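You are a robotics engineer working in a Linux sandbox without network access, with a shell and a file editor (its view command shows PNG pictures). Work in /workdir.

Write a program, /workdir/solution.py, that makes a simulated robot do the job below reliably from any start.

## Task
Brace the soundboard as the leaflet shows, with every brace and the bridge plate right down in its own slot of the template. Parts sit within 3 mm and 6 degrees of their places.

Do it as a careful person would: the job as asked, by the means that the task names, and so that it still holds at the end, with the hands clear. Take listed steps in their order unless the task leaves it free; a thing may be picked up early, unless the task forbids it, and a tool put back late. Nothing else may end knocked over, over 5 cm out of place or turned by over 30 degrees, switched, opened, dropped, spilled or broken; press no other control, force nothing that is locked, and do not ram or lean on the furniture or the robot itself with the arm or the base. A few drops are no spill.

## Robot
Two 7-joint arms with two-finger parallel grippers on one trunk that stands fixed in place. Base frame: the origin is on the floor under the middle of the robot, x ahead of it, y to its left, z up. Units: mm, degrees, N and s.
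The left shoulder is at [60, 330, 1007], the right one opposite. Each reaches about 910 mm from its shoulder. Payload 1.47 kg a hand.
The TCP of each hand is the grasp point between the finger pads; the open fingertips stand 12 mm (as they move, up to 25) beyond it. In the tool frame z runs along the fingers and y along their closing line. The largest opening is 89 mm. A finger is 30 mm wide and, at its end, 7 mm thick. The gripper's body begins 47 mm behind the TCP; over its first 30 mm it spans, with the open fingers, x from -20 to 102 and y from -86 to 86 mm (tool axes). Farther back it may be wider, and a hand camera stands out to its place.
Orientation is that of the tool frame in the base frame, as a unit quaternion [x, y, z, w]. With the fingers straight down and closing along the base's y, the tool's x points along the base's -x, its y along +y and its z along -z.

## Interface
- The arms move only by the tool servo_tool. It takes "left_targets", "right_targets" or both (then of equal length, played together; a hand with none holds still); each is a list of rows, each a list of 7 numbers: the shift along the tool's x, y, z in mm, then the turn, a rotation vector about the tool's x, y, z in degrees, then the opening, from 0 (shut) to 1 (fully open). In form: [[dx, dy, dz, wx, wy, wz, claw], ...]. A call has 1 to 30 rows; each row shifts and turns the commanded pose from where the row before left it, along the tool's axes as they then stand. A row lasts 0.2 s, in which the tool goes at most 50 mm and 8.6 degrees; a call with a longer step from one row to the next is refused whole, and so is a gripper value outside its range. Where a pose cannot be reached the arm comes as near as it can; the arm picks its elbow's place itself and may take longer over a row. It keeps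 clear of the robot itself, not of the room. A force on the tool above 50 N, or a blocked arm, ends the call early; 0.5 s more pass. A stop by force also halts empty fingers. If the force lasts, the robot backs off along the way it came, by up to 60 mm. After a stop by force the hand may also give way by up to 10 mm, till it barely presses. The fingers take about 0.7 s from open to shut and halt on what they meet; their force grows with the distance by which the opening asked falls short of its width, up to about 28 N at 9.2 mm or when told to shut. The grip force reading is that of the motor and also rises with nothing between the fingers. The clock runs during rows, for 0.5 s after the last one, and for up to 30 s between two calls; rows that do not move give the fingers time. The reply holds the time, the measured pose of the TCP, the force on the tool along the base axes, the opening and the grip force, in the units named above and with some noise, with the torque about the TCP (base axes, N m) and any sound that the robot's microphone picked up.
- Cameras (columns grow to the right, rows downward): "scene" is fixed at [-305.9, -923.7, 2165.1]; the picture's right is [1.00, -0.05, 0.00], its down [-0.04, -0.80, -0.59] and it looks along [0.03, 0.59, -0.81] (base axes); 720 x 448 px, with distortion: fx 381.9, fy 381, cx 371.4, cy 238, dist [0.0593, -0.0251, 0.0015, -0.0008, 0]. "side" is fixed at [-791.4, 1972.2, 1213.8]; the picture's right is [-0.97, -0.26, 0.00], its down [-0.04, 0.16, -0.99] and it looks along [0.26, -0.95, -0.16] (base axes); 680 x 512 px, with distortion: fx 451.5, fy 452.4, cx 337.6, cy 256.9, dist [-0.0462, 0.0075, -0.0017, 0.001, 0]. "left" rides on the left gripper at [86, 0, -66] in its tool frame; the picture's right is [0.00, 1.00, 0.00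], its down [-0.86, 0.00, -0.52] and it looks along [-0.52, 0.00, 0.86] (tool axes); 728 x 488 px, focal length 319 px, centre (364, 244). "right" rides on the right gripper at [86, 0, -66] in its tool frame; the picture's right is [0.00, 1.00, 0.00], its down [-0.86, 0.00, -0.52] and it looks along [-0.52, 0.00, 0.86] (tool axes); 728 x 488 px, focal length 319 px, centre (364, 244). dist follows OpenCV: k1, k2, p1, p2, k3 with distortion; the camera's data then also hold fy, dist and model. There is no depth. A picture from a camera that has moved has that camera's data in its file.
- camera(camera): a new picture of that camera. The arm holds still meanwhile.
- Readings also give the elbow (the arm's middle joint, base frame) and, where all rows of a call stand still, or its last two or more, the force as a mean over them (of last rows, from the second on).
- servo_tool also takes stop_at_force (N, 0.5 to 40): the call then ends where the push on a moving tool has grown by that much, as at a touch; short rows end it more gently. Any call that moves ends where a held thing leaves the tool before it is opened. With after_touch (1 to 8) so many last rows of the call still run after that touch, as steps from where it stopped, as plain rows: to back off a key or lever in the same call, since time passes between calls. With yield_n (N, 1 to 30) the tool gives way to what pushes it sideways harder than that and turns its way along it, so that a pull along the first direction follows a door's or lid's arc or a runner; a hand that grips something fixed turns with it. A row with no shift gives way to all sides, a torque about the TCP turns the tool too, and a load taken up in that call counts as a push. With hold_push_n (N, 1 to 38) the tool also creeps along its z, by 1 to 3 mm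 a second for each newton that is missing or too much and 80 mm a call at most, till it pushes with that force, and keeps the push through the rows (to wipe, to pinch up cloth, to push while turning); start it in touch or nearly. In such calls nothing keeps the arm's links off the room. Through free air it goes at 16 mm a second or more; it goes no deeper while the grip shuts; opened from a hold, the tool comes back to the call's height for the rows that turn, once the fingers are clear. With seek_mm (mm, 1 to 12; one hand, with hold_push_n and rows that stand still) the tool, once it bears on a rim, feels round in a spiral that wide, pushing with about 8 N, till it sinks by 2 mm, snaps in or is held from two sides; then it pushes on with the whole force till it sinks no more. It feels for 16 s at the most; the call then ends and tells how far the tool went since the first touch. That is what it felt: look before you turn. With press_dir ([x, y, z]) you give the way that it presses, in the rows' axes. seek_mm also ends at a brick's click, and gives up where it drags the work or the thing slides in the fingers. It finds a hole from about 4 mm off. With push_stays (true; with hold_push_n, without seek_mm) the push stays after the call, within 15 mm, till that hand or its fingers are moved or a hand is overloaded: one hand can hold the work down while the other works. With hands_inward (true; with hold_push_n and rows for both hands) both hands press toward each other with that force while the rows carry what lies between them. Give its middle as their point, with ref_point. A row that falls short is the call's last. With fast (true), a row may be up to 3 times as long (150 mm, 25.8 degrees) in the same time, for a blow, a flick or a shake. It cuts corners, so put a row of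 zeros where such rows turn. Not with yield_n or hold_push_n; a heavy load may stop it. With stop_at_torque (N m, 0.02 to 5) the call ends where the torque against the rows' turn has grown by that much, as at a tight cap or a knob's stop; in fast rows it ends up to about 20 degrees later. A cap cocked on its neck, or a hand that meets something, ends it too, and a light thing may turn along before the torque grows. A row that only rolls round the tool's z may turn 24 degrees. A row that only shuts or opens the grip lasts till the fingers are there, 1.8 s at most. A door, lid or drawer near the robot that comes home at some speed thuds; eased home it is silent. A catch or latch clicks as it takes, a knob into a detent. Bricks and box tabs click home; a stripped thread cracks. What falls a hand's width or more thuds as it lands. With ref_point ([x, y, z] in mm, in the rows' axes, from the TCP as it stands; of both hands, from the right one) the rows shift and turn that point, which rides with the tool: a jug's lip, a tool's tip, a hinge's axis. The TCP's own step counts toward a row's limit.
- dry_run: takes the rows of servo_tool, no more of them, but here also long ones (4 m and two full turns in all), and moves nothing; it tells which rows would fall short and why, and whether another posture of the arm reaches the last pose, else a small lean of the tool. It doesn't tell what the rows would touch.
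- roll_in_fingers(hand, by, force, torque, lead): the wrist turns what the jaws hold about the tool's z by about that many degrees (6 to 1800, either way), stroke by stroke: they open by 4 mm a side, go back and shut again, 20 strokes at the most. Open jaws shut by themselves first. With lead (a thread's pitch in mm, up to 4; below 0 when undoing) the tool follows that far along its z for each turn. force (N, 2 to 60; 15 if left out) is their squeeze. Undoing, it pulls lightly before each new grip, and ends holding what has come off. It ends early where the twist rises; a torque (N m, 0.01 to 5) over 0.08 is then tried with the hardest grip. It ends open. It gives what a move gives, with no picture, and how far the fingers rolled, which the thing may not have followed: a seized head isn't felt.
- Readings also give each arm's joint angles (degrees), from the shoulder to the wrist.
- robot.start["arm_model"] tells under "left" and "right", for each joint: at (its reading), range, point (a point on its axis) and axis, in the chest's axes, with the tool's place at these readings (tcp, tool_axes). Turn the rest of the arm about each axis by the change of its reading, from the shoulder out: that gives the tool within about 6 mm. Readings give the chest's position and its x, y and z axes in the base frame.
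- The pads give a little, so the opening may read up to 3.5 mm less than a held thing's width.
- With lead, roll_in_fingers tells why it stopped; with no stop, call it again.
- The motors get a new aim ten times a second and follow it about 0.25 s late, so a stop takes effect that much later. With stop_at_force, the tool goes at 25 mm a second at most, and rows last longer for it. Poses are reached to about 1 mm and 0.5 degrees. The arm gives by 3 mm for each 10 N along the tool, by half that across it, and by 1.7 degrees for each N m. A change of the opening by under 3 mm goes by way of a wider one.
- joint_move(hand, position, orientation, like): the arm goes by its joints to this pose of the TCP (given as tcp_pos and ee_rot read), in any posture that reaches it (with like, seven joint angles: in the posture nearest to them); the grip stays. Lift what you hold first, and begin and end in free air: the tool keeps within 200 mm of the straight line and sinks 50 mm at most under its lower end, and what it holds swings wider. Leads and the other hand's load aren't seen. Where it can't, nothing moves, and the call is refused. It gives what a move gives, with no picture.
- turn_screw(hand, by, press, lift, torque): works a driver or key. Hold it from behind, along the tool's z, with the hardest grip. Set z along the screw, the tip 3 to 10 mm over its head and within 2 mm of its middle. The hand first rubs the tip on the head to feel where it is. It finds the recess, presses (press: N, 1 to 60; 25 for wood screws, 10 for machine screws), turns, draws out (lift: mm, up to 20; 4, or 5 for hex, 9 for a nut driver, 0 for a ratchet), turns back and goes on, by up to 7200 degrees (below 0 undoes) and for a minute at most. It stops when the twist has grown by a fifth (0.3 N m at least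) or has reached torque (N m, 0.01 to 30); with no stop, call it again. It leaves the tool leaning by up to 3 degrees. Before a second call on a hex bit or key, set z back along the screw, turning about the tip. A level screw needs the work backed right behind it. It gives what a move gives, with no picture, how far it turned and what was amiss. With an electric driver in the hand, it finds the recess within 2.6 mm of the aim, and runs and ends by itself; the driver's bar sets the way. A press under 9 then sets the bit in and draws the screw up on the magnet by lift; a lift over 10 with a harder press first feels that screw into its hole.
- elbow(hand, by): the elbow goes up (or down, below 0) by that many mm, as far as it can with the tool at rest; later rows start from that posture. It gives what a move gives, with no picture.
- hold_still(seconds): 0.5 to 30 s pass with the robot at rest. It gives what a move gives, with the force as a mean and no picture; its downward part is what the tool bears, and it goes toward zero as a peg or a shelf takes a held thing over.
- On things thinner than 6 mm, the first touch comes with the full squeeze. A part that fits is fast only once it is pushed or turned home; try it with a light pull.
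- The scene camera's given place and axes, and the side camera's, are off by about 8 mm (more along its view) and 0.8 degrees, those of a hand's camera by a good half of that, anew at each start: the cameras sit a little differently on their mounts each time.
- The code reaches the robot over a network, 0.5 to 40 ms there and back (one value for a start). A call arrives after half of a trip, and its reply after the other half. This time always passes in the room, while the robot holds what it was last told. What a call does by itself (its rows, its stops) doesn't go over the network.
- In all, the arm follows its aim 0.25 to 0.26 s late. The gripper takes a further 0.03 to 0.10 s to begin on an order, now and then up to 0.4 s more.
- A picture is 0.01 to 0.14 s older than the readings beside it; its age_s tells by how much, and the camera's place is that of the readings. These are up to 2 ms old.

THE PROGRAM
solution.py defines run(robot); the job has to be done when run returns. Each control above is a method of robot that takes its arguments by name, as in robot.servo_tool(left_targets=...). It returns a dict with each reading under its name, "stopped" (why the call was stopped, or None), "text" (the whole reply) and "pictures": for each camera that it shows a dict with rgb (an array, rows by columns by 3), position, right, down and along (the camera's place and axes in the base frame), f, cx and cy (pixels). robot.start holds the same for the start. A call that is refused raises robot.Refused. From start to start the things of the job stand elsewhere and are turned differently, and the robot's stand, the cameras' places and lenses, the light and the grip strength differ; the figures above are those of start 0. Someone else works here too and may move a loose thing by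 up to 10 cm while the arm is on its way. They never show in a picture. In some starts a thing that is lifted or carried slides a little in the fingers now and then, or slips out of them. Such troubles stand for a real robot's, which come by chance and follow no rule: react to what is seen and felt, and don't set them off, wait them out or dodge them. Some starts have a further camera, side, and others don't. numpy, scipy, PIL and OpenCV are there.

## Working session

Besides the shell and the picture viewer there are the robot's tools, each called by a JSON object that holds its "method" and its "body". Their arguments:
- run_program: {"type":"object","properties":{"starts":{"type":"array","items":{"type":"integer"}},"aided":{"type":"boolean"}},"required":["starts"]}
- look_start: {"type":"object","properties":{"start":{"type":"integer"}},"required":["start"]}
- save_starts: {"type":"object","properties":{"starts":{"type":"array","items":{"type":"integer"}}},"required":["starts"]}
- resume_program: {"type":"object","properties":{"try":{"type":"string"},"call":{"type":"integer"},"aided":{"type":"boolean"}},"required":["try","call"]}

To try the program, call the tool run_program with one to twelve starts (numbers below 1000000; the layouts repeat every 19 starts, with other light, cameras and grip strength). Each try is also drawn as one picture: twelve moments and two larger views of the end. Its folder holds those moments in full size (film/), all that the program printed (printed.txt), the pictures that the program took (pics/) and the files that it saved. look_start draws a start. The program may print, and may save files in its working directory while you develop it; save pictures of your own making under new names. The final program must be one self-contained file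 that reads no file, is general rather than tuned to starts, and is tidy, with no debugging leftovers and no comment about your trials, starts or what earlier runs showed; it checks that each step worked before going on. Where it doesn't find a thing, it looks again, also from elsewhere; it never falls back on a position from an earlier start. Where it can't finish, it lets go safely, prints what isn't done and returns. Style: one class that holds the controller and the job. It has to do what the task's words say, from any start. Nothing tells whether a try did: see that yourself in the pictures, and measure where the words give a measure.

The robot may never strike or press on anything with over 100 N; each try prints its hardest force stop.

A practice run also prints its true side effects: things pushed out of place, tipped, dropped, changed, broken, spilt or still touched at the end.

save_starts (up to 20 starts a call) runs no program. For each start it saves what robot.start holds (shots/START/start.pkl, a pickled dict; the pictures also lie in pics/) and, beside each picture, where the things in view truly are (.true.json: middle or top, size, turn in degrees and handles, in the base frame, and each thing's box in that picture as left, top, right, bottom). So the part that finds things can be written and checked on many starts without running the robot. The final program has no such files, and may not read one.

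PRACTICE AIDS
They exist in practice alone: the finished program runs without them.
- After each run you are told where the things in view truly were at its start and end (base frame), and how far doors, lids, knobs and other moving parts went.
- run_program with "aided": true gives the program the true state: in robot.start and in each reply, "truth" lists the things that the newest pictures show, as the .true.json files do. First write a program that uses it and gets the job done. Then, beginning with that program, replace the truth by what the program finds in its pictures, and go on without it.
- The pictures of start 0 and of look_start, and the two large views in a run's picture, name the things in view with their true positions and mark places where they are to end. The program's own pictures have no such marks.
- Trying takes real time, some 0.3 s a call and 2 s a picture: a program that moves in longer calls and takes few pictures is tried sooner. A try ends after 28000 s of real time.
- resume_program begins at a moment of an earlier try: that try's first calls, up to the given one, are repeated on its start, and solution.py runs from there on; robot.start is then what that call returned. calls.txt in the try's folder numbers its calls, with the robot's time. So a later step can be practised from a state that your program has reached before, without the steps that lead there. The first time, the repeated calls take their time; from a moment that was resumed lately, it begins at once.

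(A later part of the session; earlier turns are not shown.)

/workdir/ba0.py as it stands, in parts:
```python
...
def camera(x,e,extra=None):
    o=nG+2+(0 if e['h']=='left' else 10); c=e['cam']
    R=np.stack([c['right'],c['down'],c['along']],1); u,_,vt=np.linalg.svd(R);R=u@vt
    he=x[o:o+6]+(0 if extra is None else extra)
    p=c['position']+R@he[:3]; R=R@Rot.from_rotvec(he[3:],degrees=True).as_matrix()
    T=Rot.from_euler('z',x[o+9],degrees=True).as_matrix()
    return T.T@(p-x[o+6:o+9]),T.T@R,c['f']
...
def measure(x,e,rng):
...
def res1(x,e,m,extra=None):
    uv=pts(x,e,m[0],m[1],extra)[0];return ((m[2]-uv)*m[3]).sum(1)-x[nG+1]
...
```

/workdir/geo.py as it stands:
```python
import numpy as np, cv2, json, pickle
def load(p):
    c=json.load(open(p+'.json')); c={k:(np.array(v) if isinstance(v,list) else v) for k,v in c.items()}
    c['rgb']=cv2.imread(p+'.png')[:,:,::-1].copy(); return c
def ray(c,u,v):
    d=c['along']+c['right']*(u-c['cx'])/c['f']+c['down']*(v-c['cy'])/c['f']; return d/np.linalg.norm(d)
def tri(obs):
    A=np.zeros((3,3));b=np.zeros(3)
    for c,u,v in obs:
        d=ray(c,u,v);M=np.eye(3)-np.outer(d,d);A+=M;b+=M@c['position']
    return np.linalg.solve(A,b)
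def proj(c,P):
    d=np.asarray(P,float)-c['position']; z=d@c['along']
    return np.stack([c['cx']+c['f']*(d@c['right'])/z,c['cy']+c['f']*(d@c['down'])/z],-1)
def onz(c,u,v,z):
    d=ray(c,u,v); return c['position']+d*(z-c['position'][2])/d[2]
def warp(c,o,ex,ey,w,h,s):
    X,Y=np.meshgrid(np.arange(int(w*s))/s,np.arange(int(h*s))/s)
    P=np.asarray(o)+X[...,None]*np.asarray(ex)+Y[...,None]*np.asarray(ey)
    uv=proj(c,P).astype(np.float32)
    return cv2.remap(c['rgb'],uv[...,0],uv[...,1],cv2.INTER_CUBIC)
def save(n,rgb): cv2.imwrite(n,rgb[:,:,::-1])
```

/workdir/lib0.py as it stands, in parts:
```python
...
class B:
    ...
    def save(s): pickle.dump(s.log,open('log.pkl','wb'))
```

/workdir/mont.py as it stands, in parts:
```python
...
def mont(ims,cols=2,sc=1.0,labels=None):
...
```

```bash
cd /workdir; cat > ba1.py <<'EOF'
from ba0 import *
x=np.load('ba0.npy')
x[5:9]=[25.9,24.9,-134.46,357]; x[10:14]=[1.3,-163.96,180.55,231]
def regauge(x):
    x=x.copy();a=-45-x[2];a=(a+(-135-x[7]))/2
    T=Rot.from_euler('z',a,degrees=True).as_matrix()[:2,:2]
    for i in range(11): x[5*i:5*i+2]=T@x[5*i:5*i+2];x[5*i+2]+=a
    x[55:63]=(x[55:63].reshape(4,2)@T.T).ravel()
    for o in (nG+2,nG+12): x[o+9]-=a
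    return x
x=regauge(x)
for it,rng in enumerate([4,3]):
    M=[(e,measure(x,e,rng)) for i,e in enumerate(L)];M=[(e,m) for e,m in M if m is not None and len(m[0])>60]
    EX=[least_squares(lambda y:res1(x,e,m,y),np.zeros(6),loss='soft_l1',f_scale=.2).x for e,m in M]
    fr=np.arange(nG+2)
    def F(y):
        z=x.copy();z[fr]=y
        return np.concatenate([res1(z,e,m,ex) for (e,m),ex in zip(M,EX)])
    r=least_squares(F,x[fr],loss='soft_l1',f_scale=.2,max_nfev=8);x[fr]=r.x
    print(np.median(np.abs(r.fun)),x[nG:])
for i,n in enumerate(names): print(n,x[5*i:5*i+5])
print(x[55:63]);np.save('ba1.npy',x)
cams={}
for i,e in enumerate(L):
    m=measure(x,e,3);ex=None
    if m is not None and len(m[0])>60: ex=least_squares(lambda y:res1(x,e,m,y),np.zeros(6),loss='soft_l1',f_scale=.2).x
    p,R,f=camera(x,e,ex);cams[i]=dict(position=p,right=R[:,0],down=R[:,1],along=R[:,2],f=f,cx=364,cy=244,rgb=e['cam']['rgb'])
pickle.dump(cams,open('cams.pkl','wb'))
EOF
time python3 ba1.py
```

```text
0.0708907363793958 [  3.27   0.11  -0.95   2.51  -8.93   0.17   0.5    0.24 669.31  71.28 762.39   0.04  -3.95   3.14  -3.39   0.05   0.14   0.12 668.51  71.63 760.81   0.09]
0.058022816629718255 [  3.28   0.12  -0.95   2.51  -8.93   0.17   0.5    0.24 669.31  71.28 762.39   0.04  -3.95   3.14  -3.39   0.05   0.14   0.12 668.51  71.63 760.81   0.09]
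notched [-25.34  25.36 -44.99 357.1    9.99]
bridging [  26.96   25.38 -135.    357.02   10.03]
wide [   0.92 -163.94  179.97  231.11   13.95]
long [ -6.56 146.81 158.5  206.02   9.02]
short [ 44.27 178.47 158.59 161.11   9.03]
ff [ 91.4   20.69 155.15  75.04   9.01]
fn [ -89.77   20.68 -155.17   74.96    8.99]
s1 [126.47  71.75 155.19  50.95   9.02]
s2 [-124.9    71.72 -155.15   50.95    8.96]
s3 [  64.89 -119.88  -89.96   51.03    8.98]
s4 [ -63.2  -119.88  -89.99   50.97    8.95]
[ 68.07  82.75 -66.28  82.69 -25.44  41.73  27.03  41.7 ]
real	0m51.886s
user	0m48.947s
sys	0m0.893s
```

```bash
cd /workdir; cat > meas0.py <<'EOF'
from geo import *; from mont import *
np.set_printoptions(precision=2,suppress=True,linewidth=160)
C=pickle.load(open('cams.pkl','rb'))
for c in C.values(): c['position']=c['position']-[0.8,-0.78,0]
pickle.dump(C,open('cams2.pkl','wb'))
# short tone bar slot end, seen from several views, warped at z=5
a=np.radians(158.55);u=np.array([np.cos(a),np.sin(a),0]);v=np.array([-u[1],u[0],0]);c0=np.array([43.47,179.25,0])
def grid(im,s,step=2):
    im=np.clip(255*(im/255.)**.7,0,255).astype(np.uint8).copy()
    for k in range(0,im.shape[1],s*step): im[:8,k]=(255,0,0);im[-8:,k]=(255,0,0)
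    for k in range(0,im.shape[0],s*step): im[k,:8]=(255,0,0);im[k,-8:]=(255,0,0)
    return im
ims=[];lab=[]
for i in [18,3,9,14,2,7]:
    ims.append(grid(warp(C[i],c0+u*66-v*10+[0,0,5],u,v,24,20,20),20));lab.append(f"{i} {np.round([(C[i]['position']-c0)@u-80.5,(C[i]['position']-c0)@v,C[i]['position'][2]])}")
save('v/a.png',mont(ims,3,labels=lab))
EOF
python3 meas0.py
```

```text
(no output)
```

View /workdir/v/a.png

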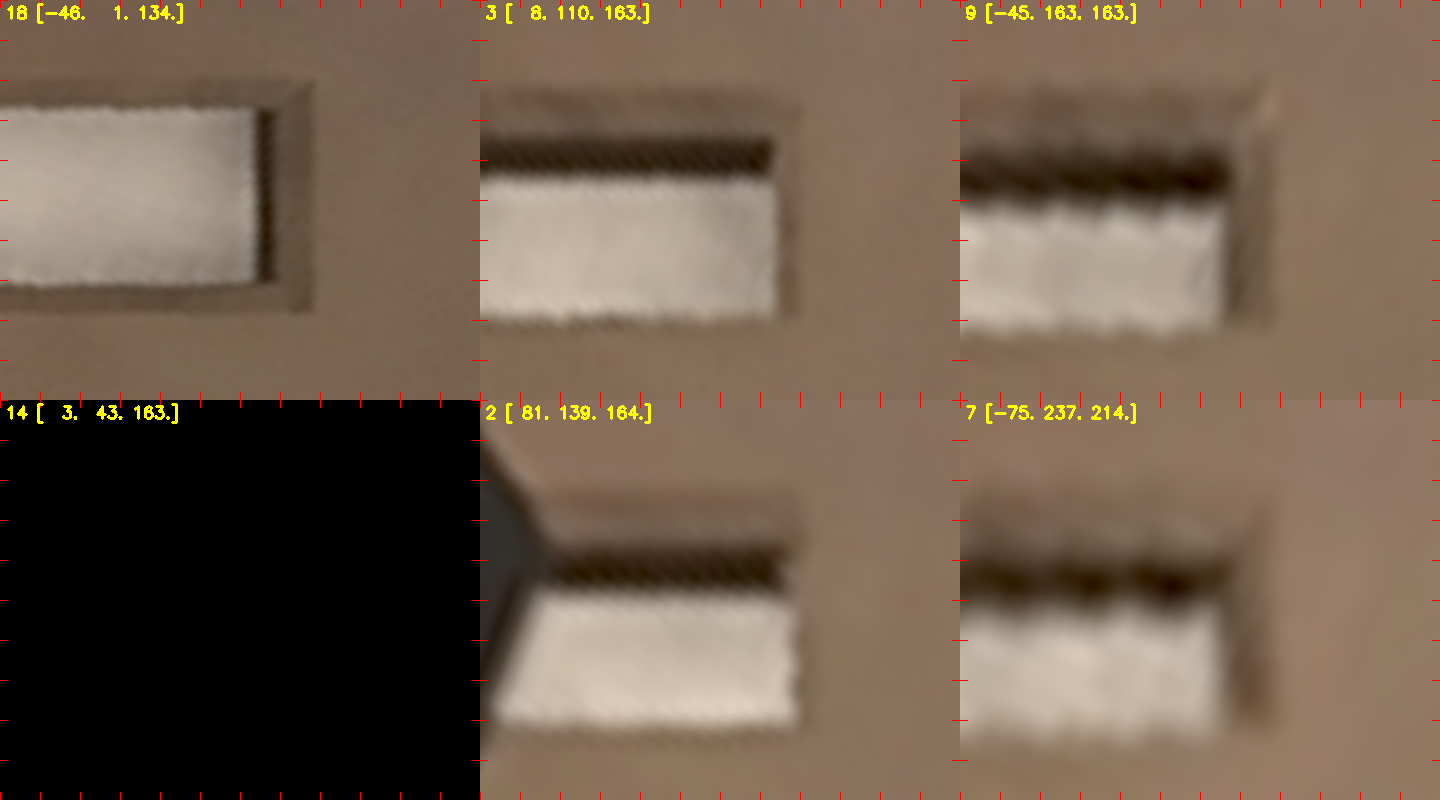

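```bash
cd /workdir; cat > col0.py <<'EOF'
from geo import *
B=pickle.load(open('boards.pkl','rb'))
def col(c,P):
    uv=np.round(proj(c,P)).astype(int).reshape(-1,2);ok=(uv[:,0]>0)&(uv[:,0]<728)&(uv[:,1]>0)&(uv[:,1]<300)
    return np.median(c['rgb'][uv[ok,1],uv[ok,0]],0).astype(int) if ok.any() else np.zeros(3,int)
for s in range(19):
    c=load(f'shots/{s}/pics/000_right');T=json.load(open(f'shots/{s}/pics/000_scene.true.json'))['things']+json.load(open(f'shots/{s}/pics/000_right.true.json'))['things']
    X,Y=B[s];pl=[t for t in T if t['name']=='bridge plate'][0];br=[t for t in T if t['name']=='bridging brace'][0]
    g=np.array([[a,b,0] for a in(-8,0,8) for b in (-8,0,8)])
    m=c['rgb'][100:300].reshape(-1,3).astype(int);m=m[m[:,2]>1.4*m[:,0]]
    p=np.array([[br['centre'][0]+d,br['centre'][1]+e,756] for d in range(-100,0,10) for e in range(-10,10)]);uv=np.round(proj(c,p)).astype(int);v=c['rgb'][uv[:,1].clip(0,487),uv[:,0].clip(0,727)].astype(int);v=v[np.argsort(v[:,0])[-25:]]
    print(s,'blue',np.median(m,0),'plate',col(c,g+pl['centre']),'brace',np.median(v,0),'board',col(c,g+[X-170,Y+10,758]),'templ',col(c,g+[X-75,Y-25,765]),'floor',col(c,g*.5+[X-20,Y+63,761]))
EOF
python3 col0.py
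cat > meas1.py <<'EOF'
from geo import *; from mont import *
from scipy.optimize import least_squares
from scipy.ndimage import map_coordinates
from scipy.spatial import ConvexHull
np.set_printoptions(precision=2,suppress=True,linewidth=160)
C=pickle.load(open('cams2.pkl','rb'))
T=json.load(open('shots/0/pics/000_scene.true.json'))['things']
for c in C.values(): c['s']=cv2.GaussianBlur(c['rgb'][...,0].astype(np.float32)-c['rgb'][...,2],(0,0),.6)
def verts(q):
    x,y,a,z,L,W,H,cl,he=q
    pr=[(-L/2,0),(L/2,0),(L/2,he),(L/2-cl,H),(-L/2+cl,H),(-L/2,he)]
    V=np.array([(u,s*W/2,h) for s in(-1,1) for u,h in pr]);a=np.radians(a)
    return V@np.array([[np.cos(a),np.sin(a),0],[-np.sin(a),np.cos(a),0],[0,0,1]])+[x,y,z]
for t in T[:-1]:
    left=t['centre'][1]>0;L,W,H=t['size']
    q=np.array([t['centre'][0]-670,t['centre'][1]-70.6,t['yaw'],-21,L,W,H,8 if L<100 else 20,9.])
    for rng in (7,5,3,3):
        M=[]
        for i,c in C.items():
            if (i<24)!=left: continue
            V=verts(q)
            if ((V-c['position'])@c['along']).min()<20: continue
            uv=proj(c,V);h=ConvexHull(uv).vertices
            for a,b in zip(h,np.roll(h,-1)):
                d=uv[b]-uv[a];l=np.linalg.norm(d)
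                if l<5: continue
                n=np.array([d[1],-d[0]])/l;ts=np.linspace(2/l,1-2/l,int(min(12,max(2,l/3))));P=V[a]+ts[:,None]*(V[b]-V[a]);p=proj(c,P)
                s=np.arange(-rng,rng+.1,.25);g=p[:,None]+s[None,:,None]*n
                pr=map_coordinates(c['s'],[g[...,1],g[...,0]],order=1);gr=pr[:,:-4]-pr[:,4:];k=gr.argmax(1);w=np.clip(gr-.6*gr.max(1)[:,None],0,None)+1e-9
                ok=(p[:,0]>8)&(p[:,0]<720)&(p[:,1]>8)&(p[:,1]<290)&(pr[:,0]>15)&(pr[:,-1]<-20)
                if ok.any(): M.append((c,a,b,ts[ok],(p+((w*s[2:-2]).sum(1)/w.sum(1))[:,None]*n)[ok],n))
        def F(q):
            V=verts(q);return np.concatenate([(proj(c,V[a]+ts[:,None]*(V[b]-V[a]))-p)@n for c,a,b,ts,p,n in M])
        r=least_squares(F,q,loss='soft_l1',f_scale=.3);q=r.x
    print(t['name'],q,len(r.fun),np.median(np.abs(r.fun)).round(2))
    if L>300:
        a=np.radians(q[2]);u=np.array([np.cos(a),np.sin(a),0]);v=np.array([-u[1],u[0],0]);ims=[]
        for i,s in ([(16,1),(18,-1)] if left else [(28,1),(35,-1)]):
            im=warp(C[i],np.r_[q[:2],q[3]+20]+u*22+v*s*4.5,u,[0,0,-1],30,24,20).copy();im[:8,::40]=(255,0,0);im[::40,:8]=(255,0,0);ims.append(im)
        save(f'v/n{int(left)}.png',np.hstack(ims))
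save('v/a.png',np.vstack([cv2.imread(f'v/n{i}.png')[:,:,::-1] for i in (1,0)]))
EOF
python3 meas1.py
```

```text
0 blue [ 90. 118. 153.] plate [0 0 0] brace [255. 245. 221.] board [255 242 189] templ [145 115  90] floor [0 0 0]
1 blue [ 92. 116. 145.] plate [121  95  89] brace [243. 229. 210.] board [243 232 192] templ [139 110  87] floor [244 240 229]
2 blue [ 83. 105. 132.] plate [0 0 0] brace [251. 227. 200.] board [236 208 155] templ [135 101  76] floor [0 0 0]
3 blue [ 82. 108. 146.] plate [118  94  93] brace [233. 214. 203.] board [223 206 173] templ [128 101  84] floor [229 219 210]
4 blue [ 89. 115. 145.] plate [128 100  91] brace [253. 227. 198.] board [243 219 165] templ [137 105  78] floor [252 233 202]
5 blue [ 84. 111. 149.] plate [0 0 0] brace [202. 193. 193.] board [0 0 0] templ [0 0 0] floor [0 0 0]
6 blue [ 81. 105. 143.] plate [0 0 0] brace [234. 212. 201.] board [247 228 191] templ [134 106  88] floor [255 242 233]
7 blue [100. 130. 167.] plate [135 107 104] brace [244. 242. 232.] board [249 235 191] templ [144 116  93] floor [244 240 228]
8 blue [51. 70. 95.] plate [81 68 68] brace [204. 190. 178.] board [188 175 140] templ [110  91  72] floor [218 212 197]
9 blue [ 90. 116. 148.] plate [0 0 0] brace [254. 237. 217.] board [0 0 0] templ [0 0 0] floor [0 0 0]
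10 blue [ 84. 114. 148.] plate [117  97  96] brace [223. 218. 207.] board [208 200 170] templ [124 102  82] floor [0 0 0]
11 blue [ 90. 116. 154.] plate [0 0 0] brace [255. 232. 214.] board [249 223 176] templ [137 108  86] floor [0 0 0]
12 blue [ 71.  94. 126.] plate [0 0 0] brace [211. 191. 174.] board [207 187 147] templ [110  85  67] floor [208 192 174]
13 blue [ 84. 107. 140.] plate [127  99  94] brace [250. 222. 201.] board [0 0 0] templ [132 100  77] floor [255 242 222]
14 blue [101. 118. 148.] plate [145  99  87] brace [255. 240. 202.] board [255 243 178] templ [172 119  88] floor [0 0 0]
15 blue [ 89. 117. 147.] plate [0 0 0] brace [237. 224. 201.] board [236 225 174] templ [133 108  82] floor [0 0 0]
16 blue [ 80. 108. 144.] plate [120  98  95] brace [233. 221. 205.] board [212 195 156] templ [123 100  80] floor [232 224 209]
17 blue [107. 136. 169.] plate [0 0 0] brace [53. 52. 50.] board [0 0 0] templ [0 0 0] floor [0 0 0]
18 blue [ 64.  86. 117.] plate [100  82  82] brace [208. 191. 176.] board [200 183 148] templ [110  87  70] floor [117  99  82]
notched brace [-43.65 301.23  -2.33 -20.73 356.86   8.42  16.72  30.06   9.84] 105 0.07
bridging brace [ -42.56 -287.56   -0.95  -20.57  356.59    8.73   16.44   31.42    9.66] 278 0.18
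wide brace [-91.87 360.79  -1.02 -20.53 230.35  12.75  15.68  12.7    9.25] 105 0.1
long tone bar [-79.01 403.7    0.2  -20.3  205.5    8.58  15.03  12.13   8.26] 87 0.1
short tone bar [-161.7   485.81  -81.61  -21.1    80.86    8.05   15.29   12.54    8.22] 42 0.09
finger brace [-120.83 -346.74  -64.81  -20.5    73.78    7.99   14.92    9.76    9.01] 250 0.3
stub brace [ -56.68 -332.37   -6.03  -20.39   49.88    8.02   15.05    7.12    8.93] 419 0.23
stub brace [  29.61 -335.32    9.44  -20.28   50.1     8.09   15.09    7.17    8.96] 257 0.21
finger brace [-171.42 -446.31   -3.17  -20.33   74.03    8.21   14.71   10.85    8.64] 111 0.16
stub brace [ -28.   -419.15  -15.58  -20.24   50.39    8.12   15.01    6.95    8.45] 326 0.29
stub brace [ 101.11 -361.06   10.18  -20.05   49.38    8.03   15.29    6.71    9.42] 71 0.08
```

View /workdir/v/a.png

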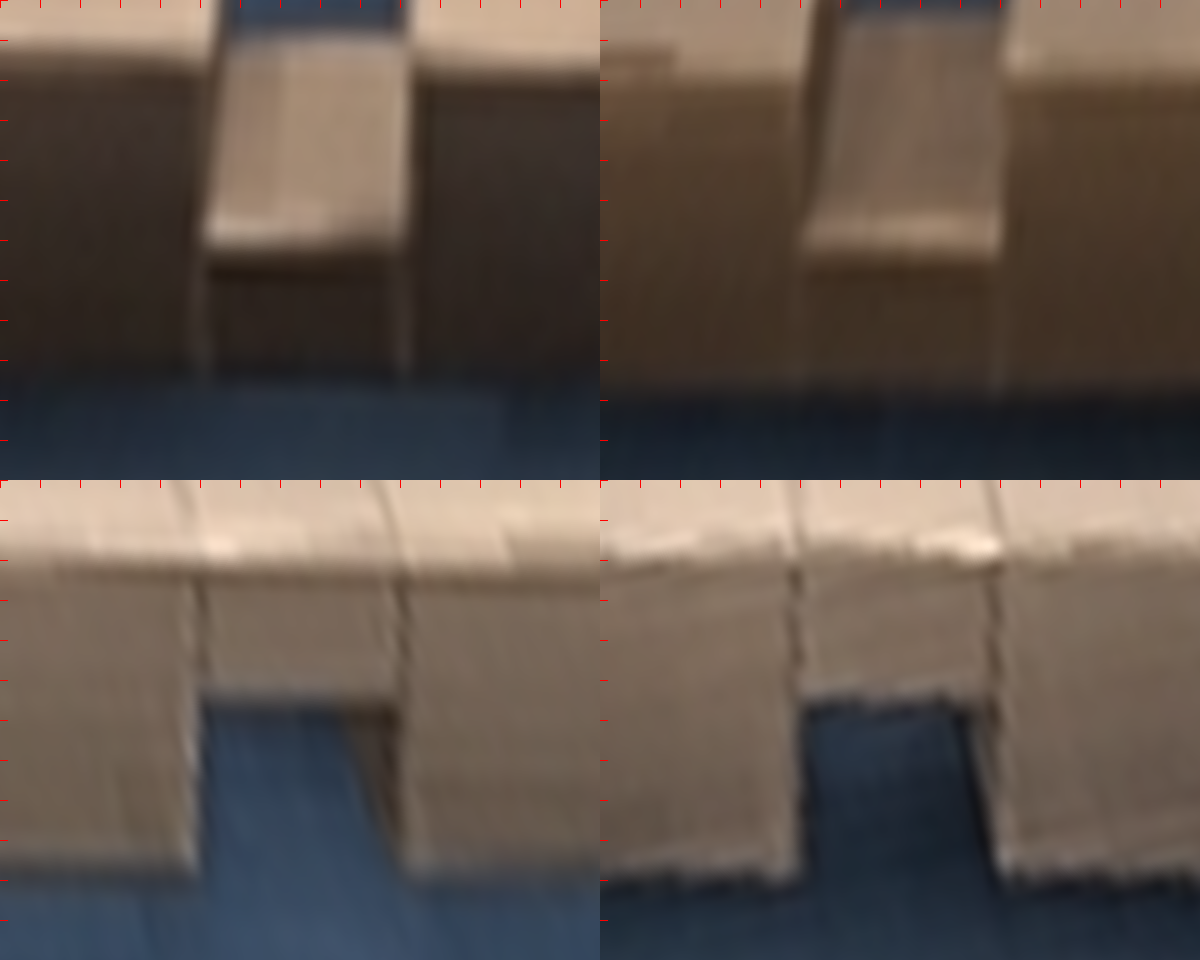

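```bash
cd /workdir; df -h . | tail -1; cat > meas2.py <<'EOF'
from geo import *; from mont import *
C=pickle.load(open('cams2.pkl','rb'))
from scipy.ndimage import map_coordinates
def edge(c,p0,d,z):
    s=np.arange(-15,15,.1);P=np.array([*p0,z])+s[:,None]*np.array([*d,0]);uv=proj(c,P)
    g=c['rgb'][...,0].astype(float)-c['rgb'][...,2];pr=map_coordinates(g,[uv[:,1],uv[:,0]],order=1);k=np.argmax(pr[:-10]-pr[10:])+5
    return P[k].round(1)
print('left',edge(C[18],(0,258),(0,1),-3),edge(C[7],(0,258),(0,1),-3))
print('right',edge(C[28],(0,-243),(0,-1),-3),edge(C[0],(-100,-243),(0,-1),-3))
print('far',edge(C[3],(190,50),(1,0),-3),edge(C[0],(190,0),(1,0),-3))
print('near',edge(C[11],(-195,50),(-1,0),-3),edge(C[7],(-195,50),(-1,0),-3))
c=C[0];im=warp(c,[230,300,4.6],[0,-1,0],[-1,0,0],600,460,2)
# outline of the template
g=im.astype(float).mean(2);m=((g<115)&(im[...,0].astype(int)>im[...,2]+20)).astype(np.uint8)
m[:460]=0;m=cv2.morphologyEx(m,cv2.MORPH_CLOSE,np.ones((45,45)))
k=max(cv2.findContours(m,cv2.RETR_EXTERNAL,cv2.CHAIN_APPROX_NONE)[0],key=cv2.contourArea)
p=cv2.approxPolyDP(k,2.5,True)[:,0];print([(round(230-v/2),round(300-u/2)) for u,v in p])
a=np.radians(-8);u=np.array([np.cos(a),np.sin(a),0]);v=np.array([-u[1],u[0],0]);c0=np.array([661-670,-415-70.6,0])
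ims=[warp(C[38],c0-u*80-v*50+[0,0,z],u,v,160,100,4.4) for z in (-4,-18)]
for i in ims: i[:8,::44]=(255,0,0);i[::44,:8]=(255,0,0)
save('v/a.png',np.hstack(ims))
EOF
python3 meas2.py
```

```text
/dev/vda        252G  1.7G   80G   3% /
left [  0.  269.2  -3. ] [  0.  267.9  -3. ]
right [   0.  -249.4   -3. ] [-100.  -248.8   -3. ]
far [195.2  50.   -3. ] [196.3   0.   -3. ]
near [-196.1   50.    -3. ] [-196.7   50.    -3. ]
[(-7, 300), (-8, 300), (-8, 289), (-10, 288), (-60, 288), (-61, 300), (-194, 300), (-194, 282), (-98, 279), (-97, 262), (-64, 262), (-65, 240), (-75, 238), (-107, 227), (-140, 208), (-158, 190), (-172, 168), (-194, 168), (-194, 238), (-194, 120), (-180, 120), (-180, 102), (-172, 70), (-160, 47), (-124, -4), (-113, -30), (-113, -52), (-120, -52), (-121, -82), (-128, -83), (-130, -90), (-130, -99), (-134, -100), (-134, -110), (-138, -111), (-134, -112), (-134, -162), (-132, -175), (-124, -196), (-118, -202), (-106, -212), (-91, -220), (-91, -242), (-130, -242), (-130, -261), (-154, -261), (-154, -242), (-182, -242), (-182, -260), (-192, -260), (-193, -268), (-171, -282), (-170, -273), (-140, -273), (-140, -300), (-130, -300), (-132, -296), (-131, -274), (0, -274), (0, -264), (-41, -262), (-40, -226), (0, -226), (0, -136), (-16, -135), (-22, -132), (-34, -132), (-44, -121), (-50, -111), (-53, -101), (-53, -78), (-51, -70), (-44, -57), (-34, -47), (-20, -40), (-10, -36), (0, -36), (0, 42), (-27, 42), (-46, 60), (-45, 82), (0, 83), (0, 245), (-3, 246), (-3, 274), (0, 275), (0, 286), (-7, 286)]
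```

View /workdir/v/a.png

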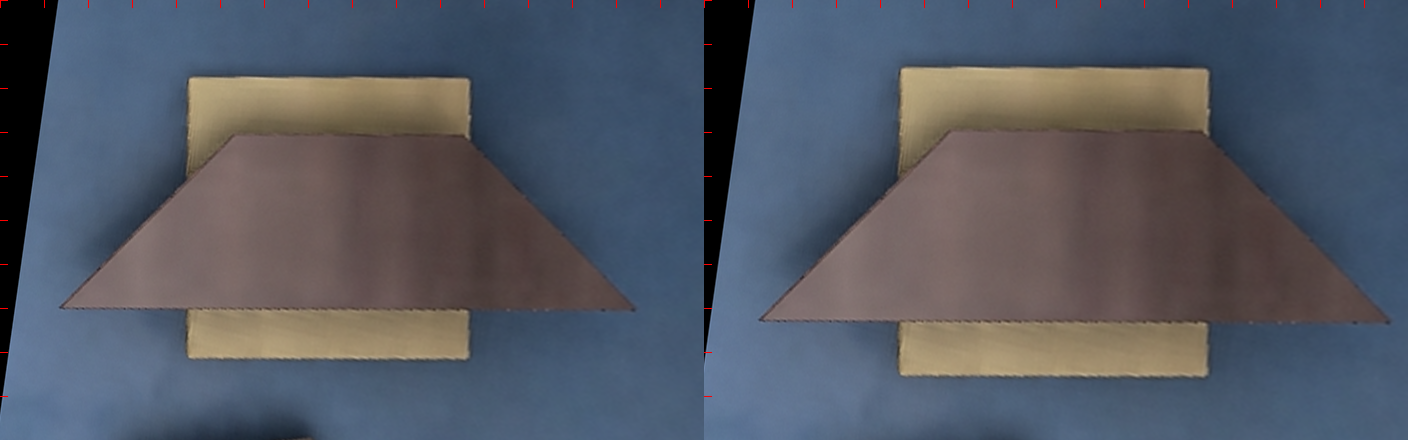

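```bash
cd /workdir; ls; cat lib0.py; cat geo.py; cat kin.py; cat mont.py
```

```text
ba0.npy
ba0.py
ba1.npy
ba1.py
boards.pkl
cams.pkl
cams2.pkl
col0.py
geo.py
kin.py
lib0.py
meas0.py
meas1.py
meas2.py
mont.py
pics
reach0.py
runs
shots
solution.py
start0
v
import numpy as np, cv2, pickle
from scipy.spatial.transform import Rotation as Rot
DOWN=np.diag([-1.,1,-1])
def Rz(a): return Rot.from_euler('z',a,degrees=True).as_matrix()
def Ry(a): return Rot.from_euler('y',a,degrees=True).as_matrix()
def Rx(a): return Rot.from_euler('x',a,degrees=True).as_matrix()
class B:
    def __init__(s,robot):
        s.r=robot; s.last=robot.start; s.claw={'left':1.,'right':1.}; s.log=[]
    def pose(s,h):
        return np.array(s.last[h+'_tcp_pos'],float),Rot.from_quat(s.last[h+'_ee_rot']).as_matrix()
    def rows(s,h,p1,R1,step=45,claw=None):
        p0,R0=s.pose(h); p1=np.array(p1,float)
        rv=Rot.from_matrix(R0.T@R1).as_rotvec(degrees=True)
        n=max(1,int(np.ceil(max(np.linalg.norm(p1-p0)/step,np.linalg.norm(rv)/8))))
        if claw is not None: s.claw[h]=claw
        out=[];R=R0
        for i in range(n):
            out.append(list(R.T@(p1-p0)/n)+list(rv/n)+[s.claw[h]])
            R=R@Rot.from_rotvec(rv/n,degrees=True).as_matrix()
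        return [[float(v) for v in r] for r in out]
    def go(s,h,p,R,claw=None,step=45,**k):
        rows=s.rows(h,p,R,step,claw)
        for i in range(0,len(rows),30):
            s.last=s.r.servo_tool(**{h+'_targets':rows[i:i+30]},**k)
        q,Q=s.pose(h)
        print('go',h,np.round(p,1),'err',np.round(q-p,1),np.round(Rot.from_matrix(Q@R.T).as_rotvec(degrees=True),2),s.last['stopped'],'F',s.last[h+'_force'],'w',s.last[h+'_gripper_width'],'t',s.last['time_s'],list(s.last.get('pictures',{})))
    def pic(s,h):
        r=s.r.camera(camera=h); c=r['pictures'][h]; p,R=s.pose(h)
        print('  pic',len(s.log),h,'cam in tool',np.round(R.T@(c['position']-p),2),np.round(R.T@c['along'],4),'age',c['age_s'],'q',s.last[h+'_joint angles'])
        s.log.append(dict(h=h,cam=c,read={k:v for k,v in s.last.items() if k not in('pictures',)},truth=r.get('truth'))); return r
    def look(s,h,p,R,claw=None):
        s.go(h,p,R,claw); s.last=s.r.hold_still(seconds=0.5); return s.pic(h)
    def save(s): pickle.dump(s.log,open('log.pkl','wb'))
import numpy as np, cv2, json, pickle
def load(p):
    c=json.load(open(p+'.json')); c={k:(np.array(v) if isinstance(v,list) else v) for k,v in c.items()}
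    c['rgb']=cv2.imread(p+'.png')[:,:,::-1].copy(); return c
def ray(c,u,v):
    d=c['along']+c['right']*(u-c['cx'])/c['f']+c['down']*(v-c['cy'])/c['f']; return d/np.linalg.norm(d)
def tri(obs):
    A=np.zeros((3,3));b=np.zeros(3)
    for c,u,v in obs:
        d=ray(c,u,v);M=np.eye(3)-np.outer(d,d);A+=M;b+=M@c['position']
    return np.linalg.solve(A,b)
def proj(c,P):
    d=np.asarray(P,float)-c['position']; z=d@c['along']
    return np.stack([c['cx']+c['f']*(d@c['right'])/z,c['cy']+c['f']*(d@c['down'])/z],-1)
def onz(c,u,v,z):
    d=ray(c,u,v); return c['position']+d*(z-c['position'][2])/d[2]
def warp(c,o,ex,ey,w,h,s):
    X,Y=np.meshgrid(np.arange(int(w*s))/s,np.arange(int(h*s))/s)
    P=np.asarray(o)+X[...,None]*np.asarray(ex)+Y[...,None]*np.asarray(ey)
    uv=proj(c,P).astype(np.float32)
    return cv2.remap(c['rgb'],uv[...,0],uv[...,1],cv2.INTER_CUBIC)
def save(n,rgb): cv2.imwrite(n,rgb[:,:,::-1])
import numpy as np, pickle
from scipy.spatial.transform import Rotation as Rot
def fk(m,q):
    R=np.eye(3);t=np.zeros(3);ax=[];pts=[]
    for a,p,q0,qi in zip(m['axis'],m['point'],m['at'],q):
        a=np.array(a);a=a/np.linalg.norm(a);p=np.array(p)
        ax.append(R@a);pts.append(R@p+t)
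        Ri=Rot.from_rotvec(a*np.radians(qi-q0)).as_matrix()
        t=R@(p-Ri@p)+t;R=R@Ri
    return R@np.array(m['tcp'])+t,R@np.array(m['tool_axes']).T,np.array(ax),np.array(pts)
import pickle,sys,cv2,numpy as np
def mont(ims,cols=2,sc=1.0,labels=None):
    ims=[np.ascontiguousarray(cv2.resize(i,None,fx=sc,fy=sc,interpolation=cv2.INTER_AREA if sc<1 else cv2.INTER_CUBIC)) for i in ims]
    H=max(i.shape[0] for i in ims);W=max(i.shape[1] for i in ims)
    ims=[np.pad(i,((0,H-i.shape[0]),(0,W-i.shape[1]),(0,0))) for i in ims]
    if labels is not None:
        for i,l in zip(ims,labels): cv2.putText(i,str(l),(5,18),0,.55,(255,255,0),2)
    while len(ims)%cols: ims.append(ims[0]*0)
    return np.vstack([np.hstack(ims[i:i+cols]) for i in range(0,len(ims),cols)])
```

```bash
cd /workdir; cat ba1.py; cat meas1.py; cat reach0.py; cat solution.py | tail -80
```

```text
from ba0 import *
x=np.load('ba0.npy')
x[5:9]=[25.9,24.9,-134.46,357]; x[10:14]=[1.3,-163.96,180.55,231]
def regauge(x):
    x=x.copy();a=-45-x[2];a=(a+(-135-x[7]))/2
    T=Rot.from_euler('z',a,degrees=True).as_matrix()[:2,:2]
    for i in range(11): x[5*i:5*i+2]=T@x[5*i:5*i+2];x[5*i+2]+=a
    x[55:63]=(x[55:63].reshape(4,2)@T.T).ravel()
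    for o in (nG+2,nG+12): x[o+9]-=a
    return x
x=regauge(x)
for it,rng in enumerate([4,3]):
    M=[(e,measure(x,e,rng)) for i,e in enumerate(L)];M=[(e,m) for e,m in M if m is not None and len(m[0])>60]
    EX=[least_squares(lambda y:res1(x,e,m,y),np.zeros(6),loss='soft_l1',f_scale=.2).x for e,m in M]
    fr=np.arange(nG+2)
    def F(y):
        z=x.copy();z[fr]=y
        return np.concatenate([res1(z,e,m,ex) for (e,m),ex in zip(M,EX)])
    r=least_squares(F,x[fr],loss='soft_l1',f_scale=.2,max_nfev=8);x[fr]=r.x
    print(np.median(np.abs(r.fun)),x[nG:])
for i,n in enumerate(names): print(n,x[5*i:5*i+5])
print(x[55:63]);np.save('ba1.npy',x)
cams={}
for i,e in enumerate(L):
    m=measure(x,e,3);ex=None
    if m is not None and len(m[0])>60: ex=least_squares(lambda y:res1(x,e,m,y),np.zeros(6),loss='soft_l1',f_scale=.2).x
    p,R,f=camera(x,e,ex);cams[i]=dict(position=p,right=R[:,0],down=R[:,1],along=R[:,2],f=f,cx=364,cy=244,rgb=e['cam']['rgb'])
pickle.dump(cams,open('cams.pkl','wb'))
from geo import *; from mont import *
from scipy.optimize import least_squares
from scipy.ndimage import map_coordinates
from scipy.spatial import ConvexHull
np.set_printoptions(precision=2,suppress=True,linewidth=160)
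C=pickle.load(open('cams2.pkl','rb'))
T=json.load(open('shots/0/pics/000_scene.true.json'))['things']
for c in C.values(): c['s']=cv2.GaussianBlur(c['rgb'][...,0].astype(np.float32)-c['rgb'][...,2],(0,0),.6)
def verts(q):
    x,y,a,z,L,W,H,cl,he=q
    pr=[(-L/2,0),(L/2,0),(L/2,he),(L/2-cl,H),(-L/2+cl,H),(-L/2,he)]
    V=np.array([(u,s*W/2,h) for s in(-1,1) for u,h in pr]);a=np.radians(a)
    return V@np.array([[np.cos(a),np.sin(a),0],[-np.sin(a),np.cos(a),0],[0,0,1]])+[x,y,z]
for t in T[:-1]:
    left=t['centre'][1]>0;L,W,H=t['size']
    q=np.array([t['centre'][0]-670,t['centre'][1]-70.6,t['yaw'],-21,L,W,H,8 if L<100 else 20,9.])
    for rng in (7,5,3,3):
        M=[]
        for i,c in C.items():
            if (i<24)!=left: continue
            V=verts(q)
            if ((V-c['position'])@c['along']).min()<20: continue
            uv=proj(c,V);h=ConvexHull(uv).vertices
            for a,b in zip(h,np.roll(h,-1)):
                d=uv[b]-uv[a];l=np.linalg.norm(d)
                if l<5: continue
                n=np.array([d[1],-d[0]])/l;ts=np.linspace(2/l,1-2/l,int(min(12,max(2,l/3))));P=V[a]+ts[:,None]*(V[b]-V[a]);p=proj(c,P)
                s=np.arange(-rng,rng+.1,.25);g=p[:,None]+s[None,:,None]*n
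                pr=map_coordinates(c['s'],[g[...,1],g[...,0]],order=1);gr=pr[:,:-4]-pr[:,4:];k=gr.argmax(1);w=np.clip(gr-.6*gr.max(1)[:,None],0,None)+1e-9
                ok=(p[:,0]>8)&(p[:,0]<720)&(p[:,1]>8)&(p[:,1]<290)&(pr[:,0]>15)&(pr[:,-1]<-20)
                if ok.any(): M.append((c,a,b,ts[ok],(p+((w*s[2:-2]).sum(1)/w.sum(1))[:,None]*n)[ok],n))
        def F(q):
            V=verts(q);return np.concatenate([(proj(c,V[a]+ts[:,None]*(V[b]-V[a]))-p)@n for c,a,b,ts,p,n in M])
        r=least_squares(F,q,loss='soft_l1',f_scale=.3);q=r.x
    print(t['name'],q,len(r.fun),np.median(np.abs(r.fun)).round(2))
    if L>300:
        a=np.radians(q[2]);u=np.array([np.cos(a),np.sin(a),0]);v=np.array([-u[1],u[0],0]);ims=[]
        for i,s in ([(16,1),(18,-1)] if left else [(28,1),(35,-1)]):
            im=warp(C[i],np.r_[q[:2],q[3]+20]+u*22+v*s*4.5,u,[0,0,-1],30,24,20).copy();im[:8,::40]=(255,0,0);im[::40,:8]=(255,0,0);ims.append(im)
        save(f'v/n{int(left)}.png',np.hstack(ims))
save('v/a.png',np.vstack([cv2.imread(f'v/n{i}.png')[:,:,::-1] for i in (1,0)]))
from geo import *
import numpy as np
x=np.load('ba0.npy')
from ba0 import polys,names
P=polys(x)
s=0.5
tp=np.zeros((200,260),np.float32)-.15
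for p in P: cv2.fillPoly(tp,[np.int32(np.c_[(260-p[:,1])*s,(200-p[:,0])*s]*16)],1,shift=4)
tp=tp[20:180,20:230]
out={}
for st in range(19):
    c=load(f'shots/{st}/pics/000_left')
    im=warp(c,[1100,600,762],[0,-1,0],[-1,0,0],1200,900,s).astype(np.float32).mean(2)
    im=im-cv2.GaussianBlur(im,(0,0),5)
    r=cv2.matchTemplate(im,tp-cv2.GaussianBlur(tp,(0,0),5),cv2.TM_CCOEFF_NORMED);_,v,_,(u,w)=cv2.minMaxLoc(r)
    X=1100-(w-20)/s-200;Y=600-(u-20)/s-260;out[st]=(X,Y)
    o=''
    for i,n in enumerate(names):
        q=np.array([X,Y])+x[5*i:5*i+2]
        o+=f' {n[:5]} {np.linalg.norm(q-[60,330]):.0f}/{np.linalg.norm(q-[60,-330]):.0f}'
    print(st,round(v,2),X,Y,o)
pickle.dump(out,open('boards.pkl','wb'))
import numpy as np, cv2, pickle
from scipy.spatial.transform import Rotation as Rot
DOWN=np.diag([-1.,1,-1])
def Rz(a): return Rot.from_euler('z',a,degrees=True).as_matrix()
def Ry(a): return Rot.from_euler('y',a,degrees=True).as_matrix()
def Rx(a): return Rot.from_euler('x',a,degrees=True).as_matrix()
class B:
    def __init__(s,robot):
        s.r=robot; s.last=robot.start; s.claw={'left':1.,'right':1.}; s.log=[]
    def pose(s,h):
        return np.array(s.last[h+'_tcp_pos'],float),Rot.from_quat(s.last[h+'_ee_rot']).as_matrix()
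    def rows(s,h,p1,R1,step=45,claw=None):
        p0,R0=s.pose(h); p1=np.array(p1,float)
        rv=Rot.from_matrix(R0.T@R1).as_rotvec(degrees=True)
        n=max(1,int(np.ceil(max(np.linalg.norm(p1-p0)/step,np.linalg.norm(rv)/8))))
        if claw is not None: s.claw[h]=claw
        out=[];R=R0
        for i in range(n):
            out.append(list(R.T@(p1-p0)/n)+list(rv/n)+[s.claw[h]])
            R=R@Rot.from_rotvec(rv/n,degrees=True).as_matrix()
        return [[float(v) for v in r] for r in out]
    def go(s,h,p,R,claw=None,step=45,**k):
        rows=s.rows(h,p,R,step,claw)
        for i in range(0,len(rows),30):
            s.last=s.r.servo_tool(**{h+'_targets':rows[i:i+30]},**k)
        q,Q=s.pose(h)
        print('go',h,np.round(p,1),'err',np.round(q-p,1),np.round(Rot.from_matrix(Q@R.T).as_rotvec(degrees=True),2),s.last['stopped'],'F',s.last[h+'_force'],'w',s.last[h+'_gripper_width'],'t',s.last['time_s'],list(s.last.get('pictures',{})))
    def pic(s,h):
        r=s.r.camera(camera=h); c=r['pictures'][h]; p,R=s.pose(h)
        print('  pic',len(s.log),h,'cam in tool',np.round(R.T@(c['position']-p),2),np.round(R.T@c['along'],4),'age',c['age_s'],'q',s.last[h+'_joint angles'])
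        s.log.append(dict(h=h,cam=c,read={k:v for k,v in s.last.items() if k not in('pictures',)},truth=r.get('truth'))); return r
    def look(s,h,p,R,claw=None):
        s.go(h,p,R,claw); s.last=s.r.hold_still(seconds=0.5); return s.pic(h)
    def save(s): pickle.dump(s.log,open('log.pkl','wb'))
def run(robot):
    b=B(robot); L='left'
    def show(tag,r):
        b.last=r; p,R=b.pose(L); print(tag,p,np.round(Rot.from_matrix(R@(Rz(180)@DOWN).T).as_rotvec(degrees=True),2),r['left_joint angles'],r['left_force'],r.get('left_mean force'),r['left_gripper_width'],r['time_s'],r['stopped'])
    b.go(L,[550,500,950],Rz(100)@DOWN)
    b.go(L,[740,560,820],Rz(180)@Ry(0)@DOWN)
    for i in range(3): show('hold',robot.hold_still(seconds=0.5))
    for i in range(6): show('zero',robot.servo_tool(left_targets=[[0,0,0,0,0,0,1]]))
    b.go(L,[700,560,820],Rz(180)@DOWN)
    for i in range(3): show('hold',robot.hold_still(seconds=0.5))
    for i in range(6): show('zero',robot.servo_tool(left_targets=[[0,0,0,0,0,0,1]]))
    for i in range(6): show('x+.5',robot.servo_tool(left_targets=[[.5,0,0,0,0,0,1]]))
    for i in range(6): show('x-.5',robot.servo_tool(left_targets=[[-.5,0,0,0,0,0,1]]))
    for i in range(6): show('y+.5',robot.servo_tool(left_targets=[[0,.5,0,0,0,0,1]]))
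    for i in range(6): show('y-.5',robot.servo_tool(left_targets=[[0,-.5,0,0,0,0,1]]))
    for i in range(4): show('r+.2',robot.servo_tool(left_targets=[[0,0,0,0,0,.2,1]]))
    for i in range(4): show('r-.2',robot.servo_tool(left_targets=[[0,0,0,0,0,-.2,1]]))
    for i in range(6): show('z+5',robot.servo_tool(left_targets=[[0,0,5,0,0,0,1]]))
    for c in (0,0.1,0.2,0.3,0.45,0.6,1.0):
        show('claw',robot.servo_tool(left_targets=[[0,0,0,0,0,0,c]]))
        show('touch',robot.servo_tool(left_targets=[[0,0,2,0,0,0,c]]*25,stop_at_force=4))
        if c==0: print(b.last['text'])
        show('hold',robot.hold_still(seconds=0.5))
        show('up',robot.servo_tool(left_targets=[[0,0,-15,0,0,0,c]]))
    b.go(L,[650,400,900],Rz(180)@DOWN)
    for tilt in (0,15,30,40):
        for z in (790,):
            p,R=b.pose(L); R1=Rz(-24)@Ry(-tilt)@Rz(180)@DOWN
            for d in (700,760,820,880):
                p1=np.array([60+d*np.cos(np.radians(-24)),330+d*np.sin(np.radians(-24)),z])
                r=robot.dry_run(left_targets=[list(map(float,R.T@(p1-p)))+list(map(float,Rot.from_matrix(R.T@R1).as_rotvec(degrees=True)))+[1]])
                print(tilt,d,r['text'])
```

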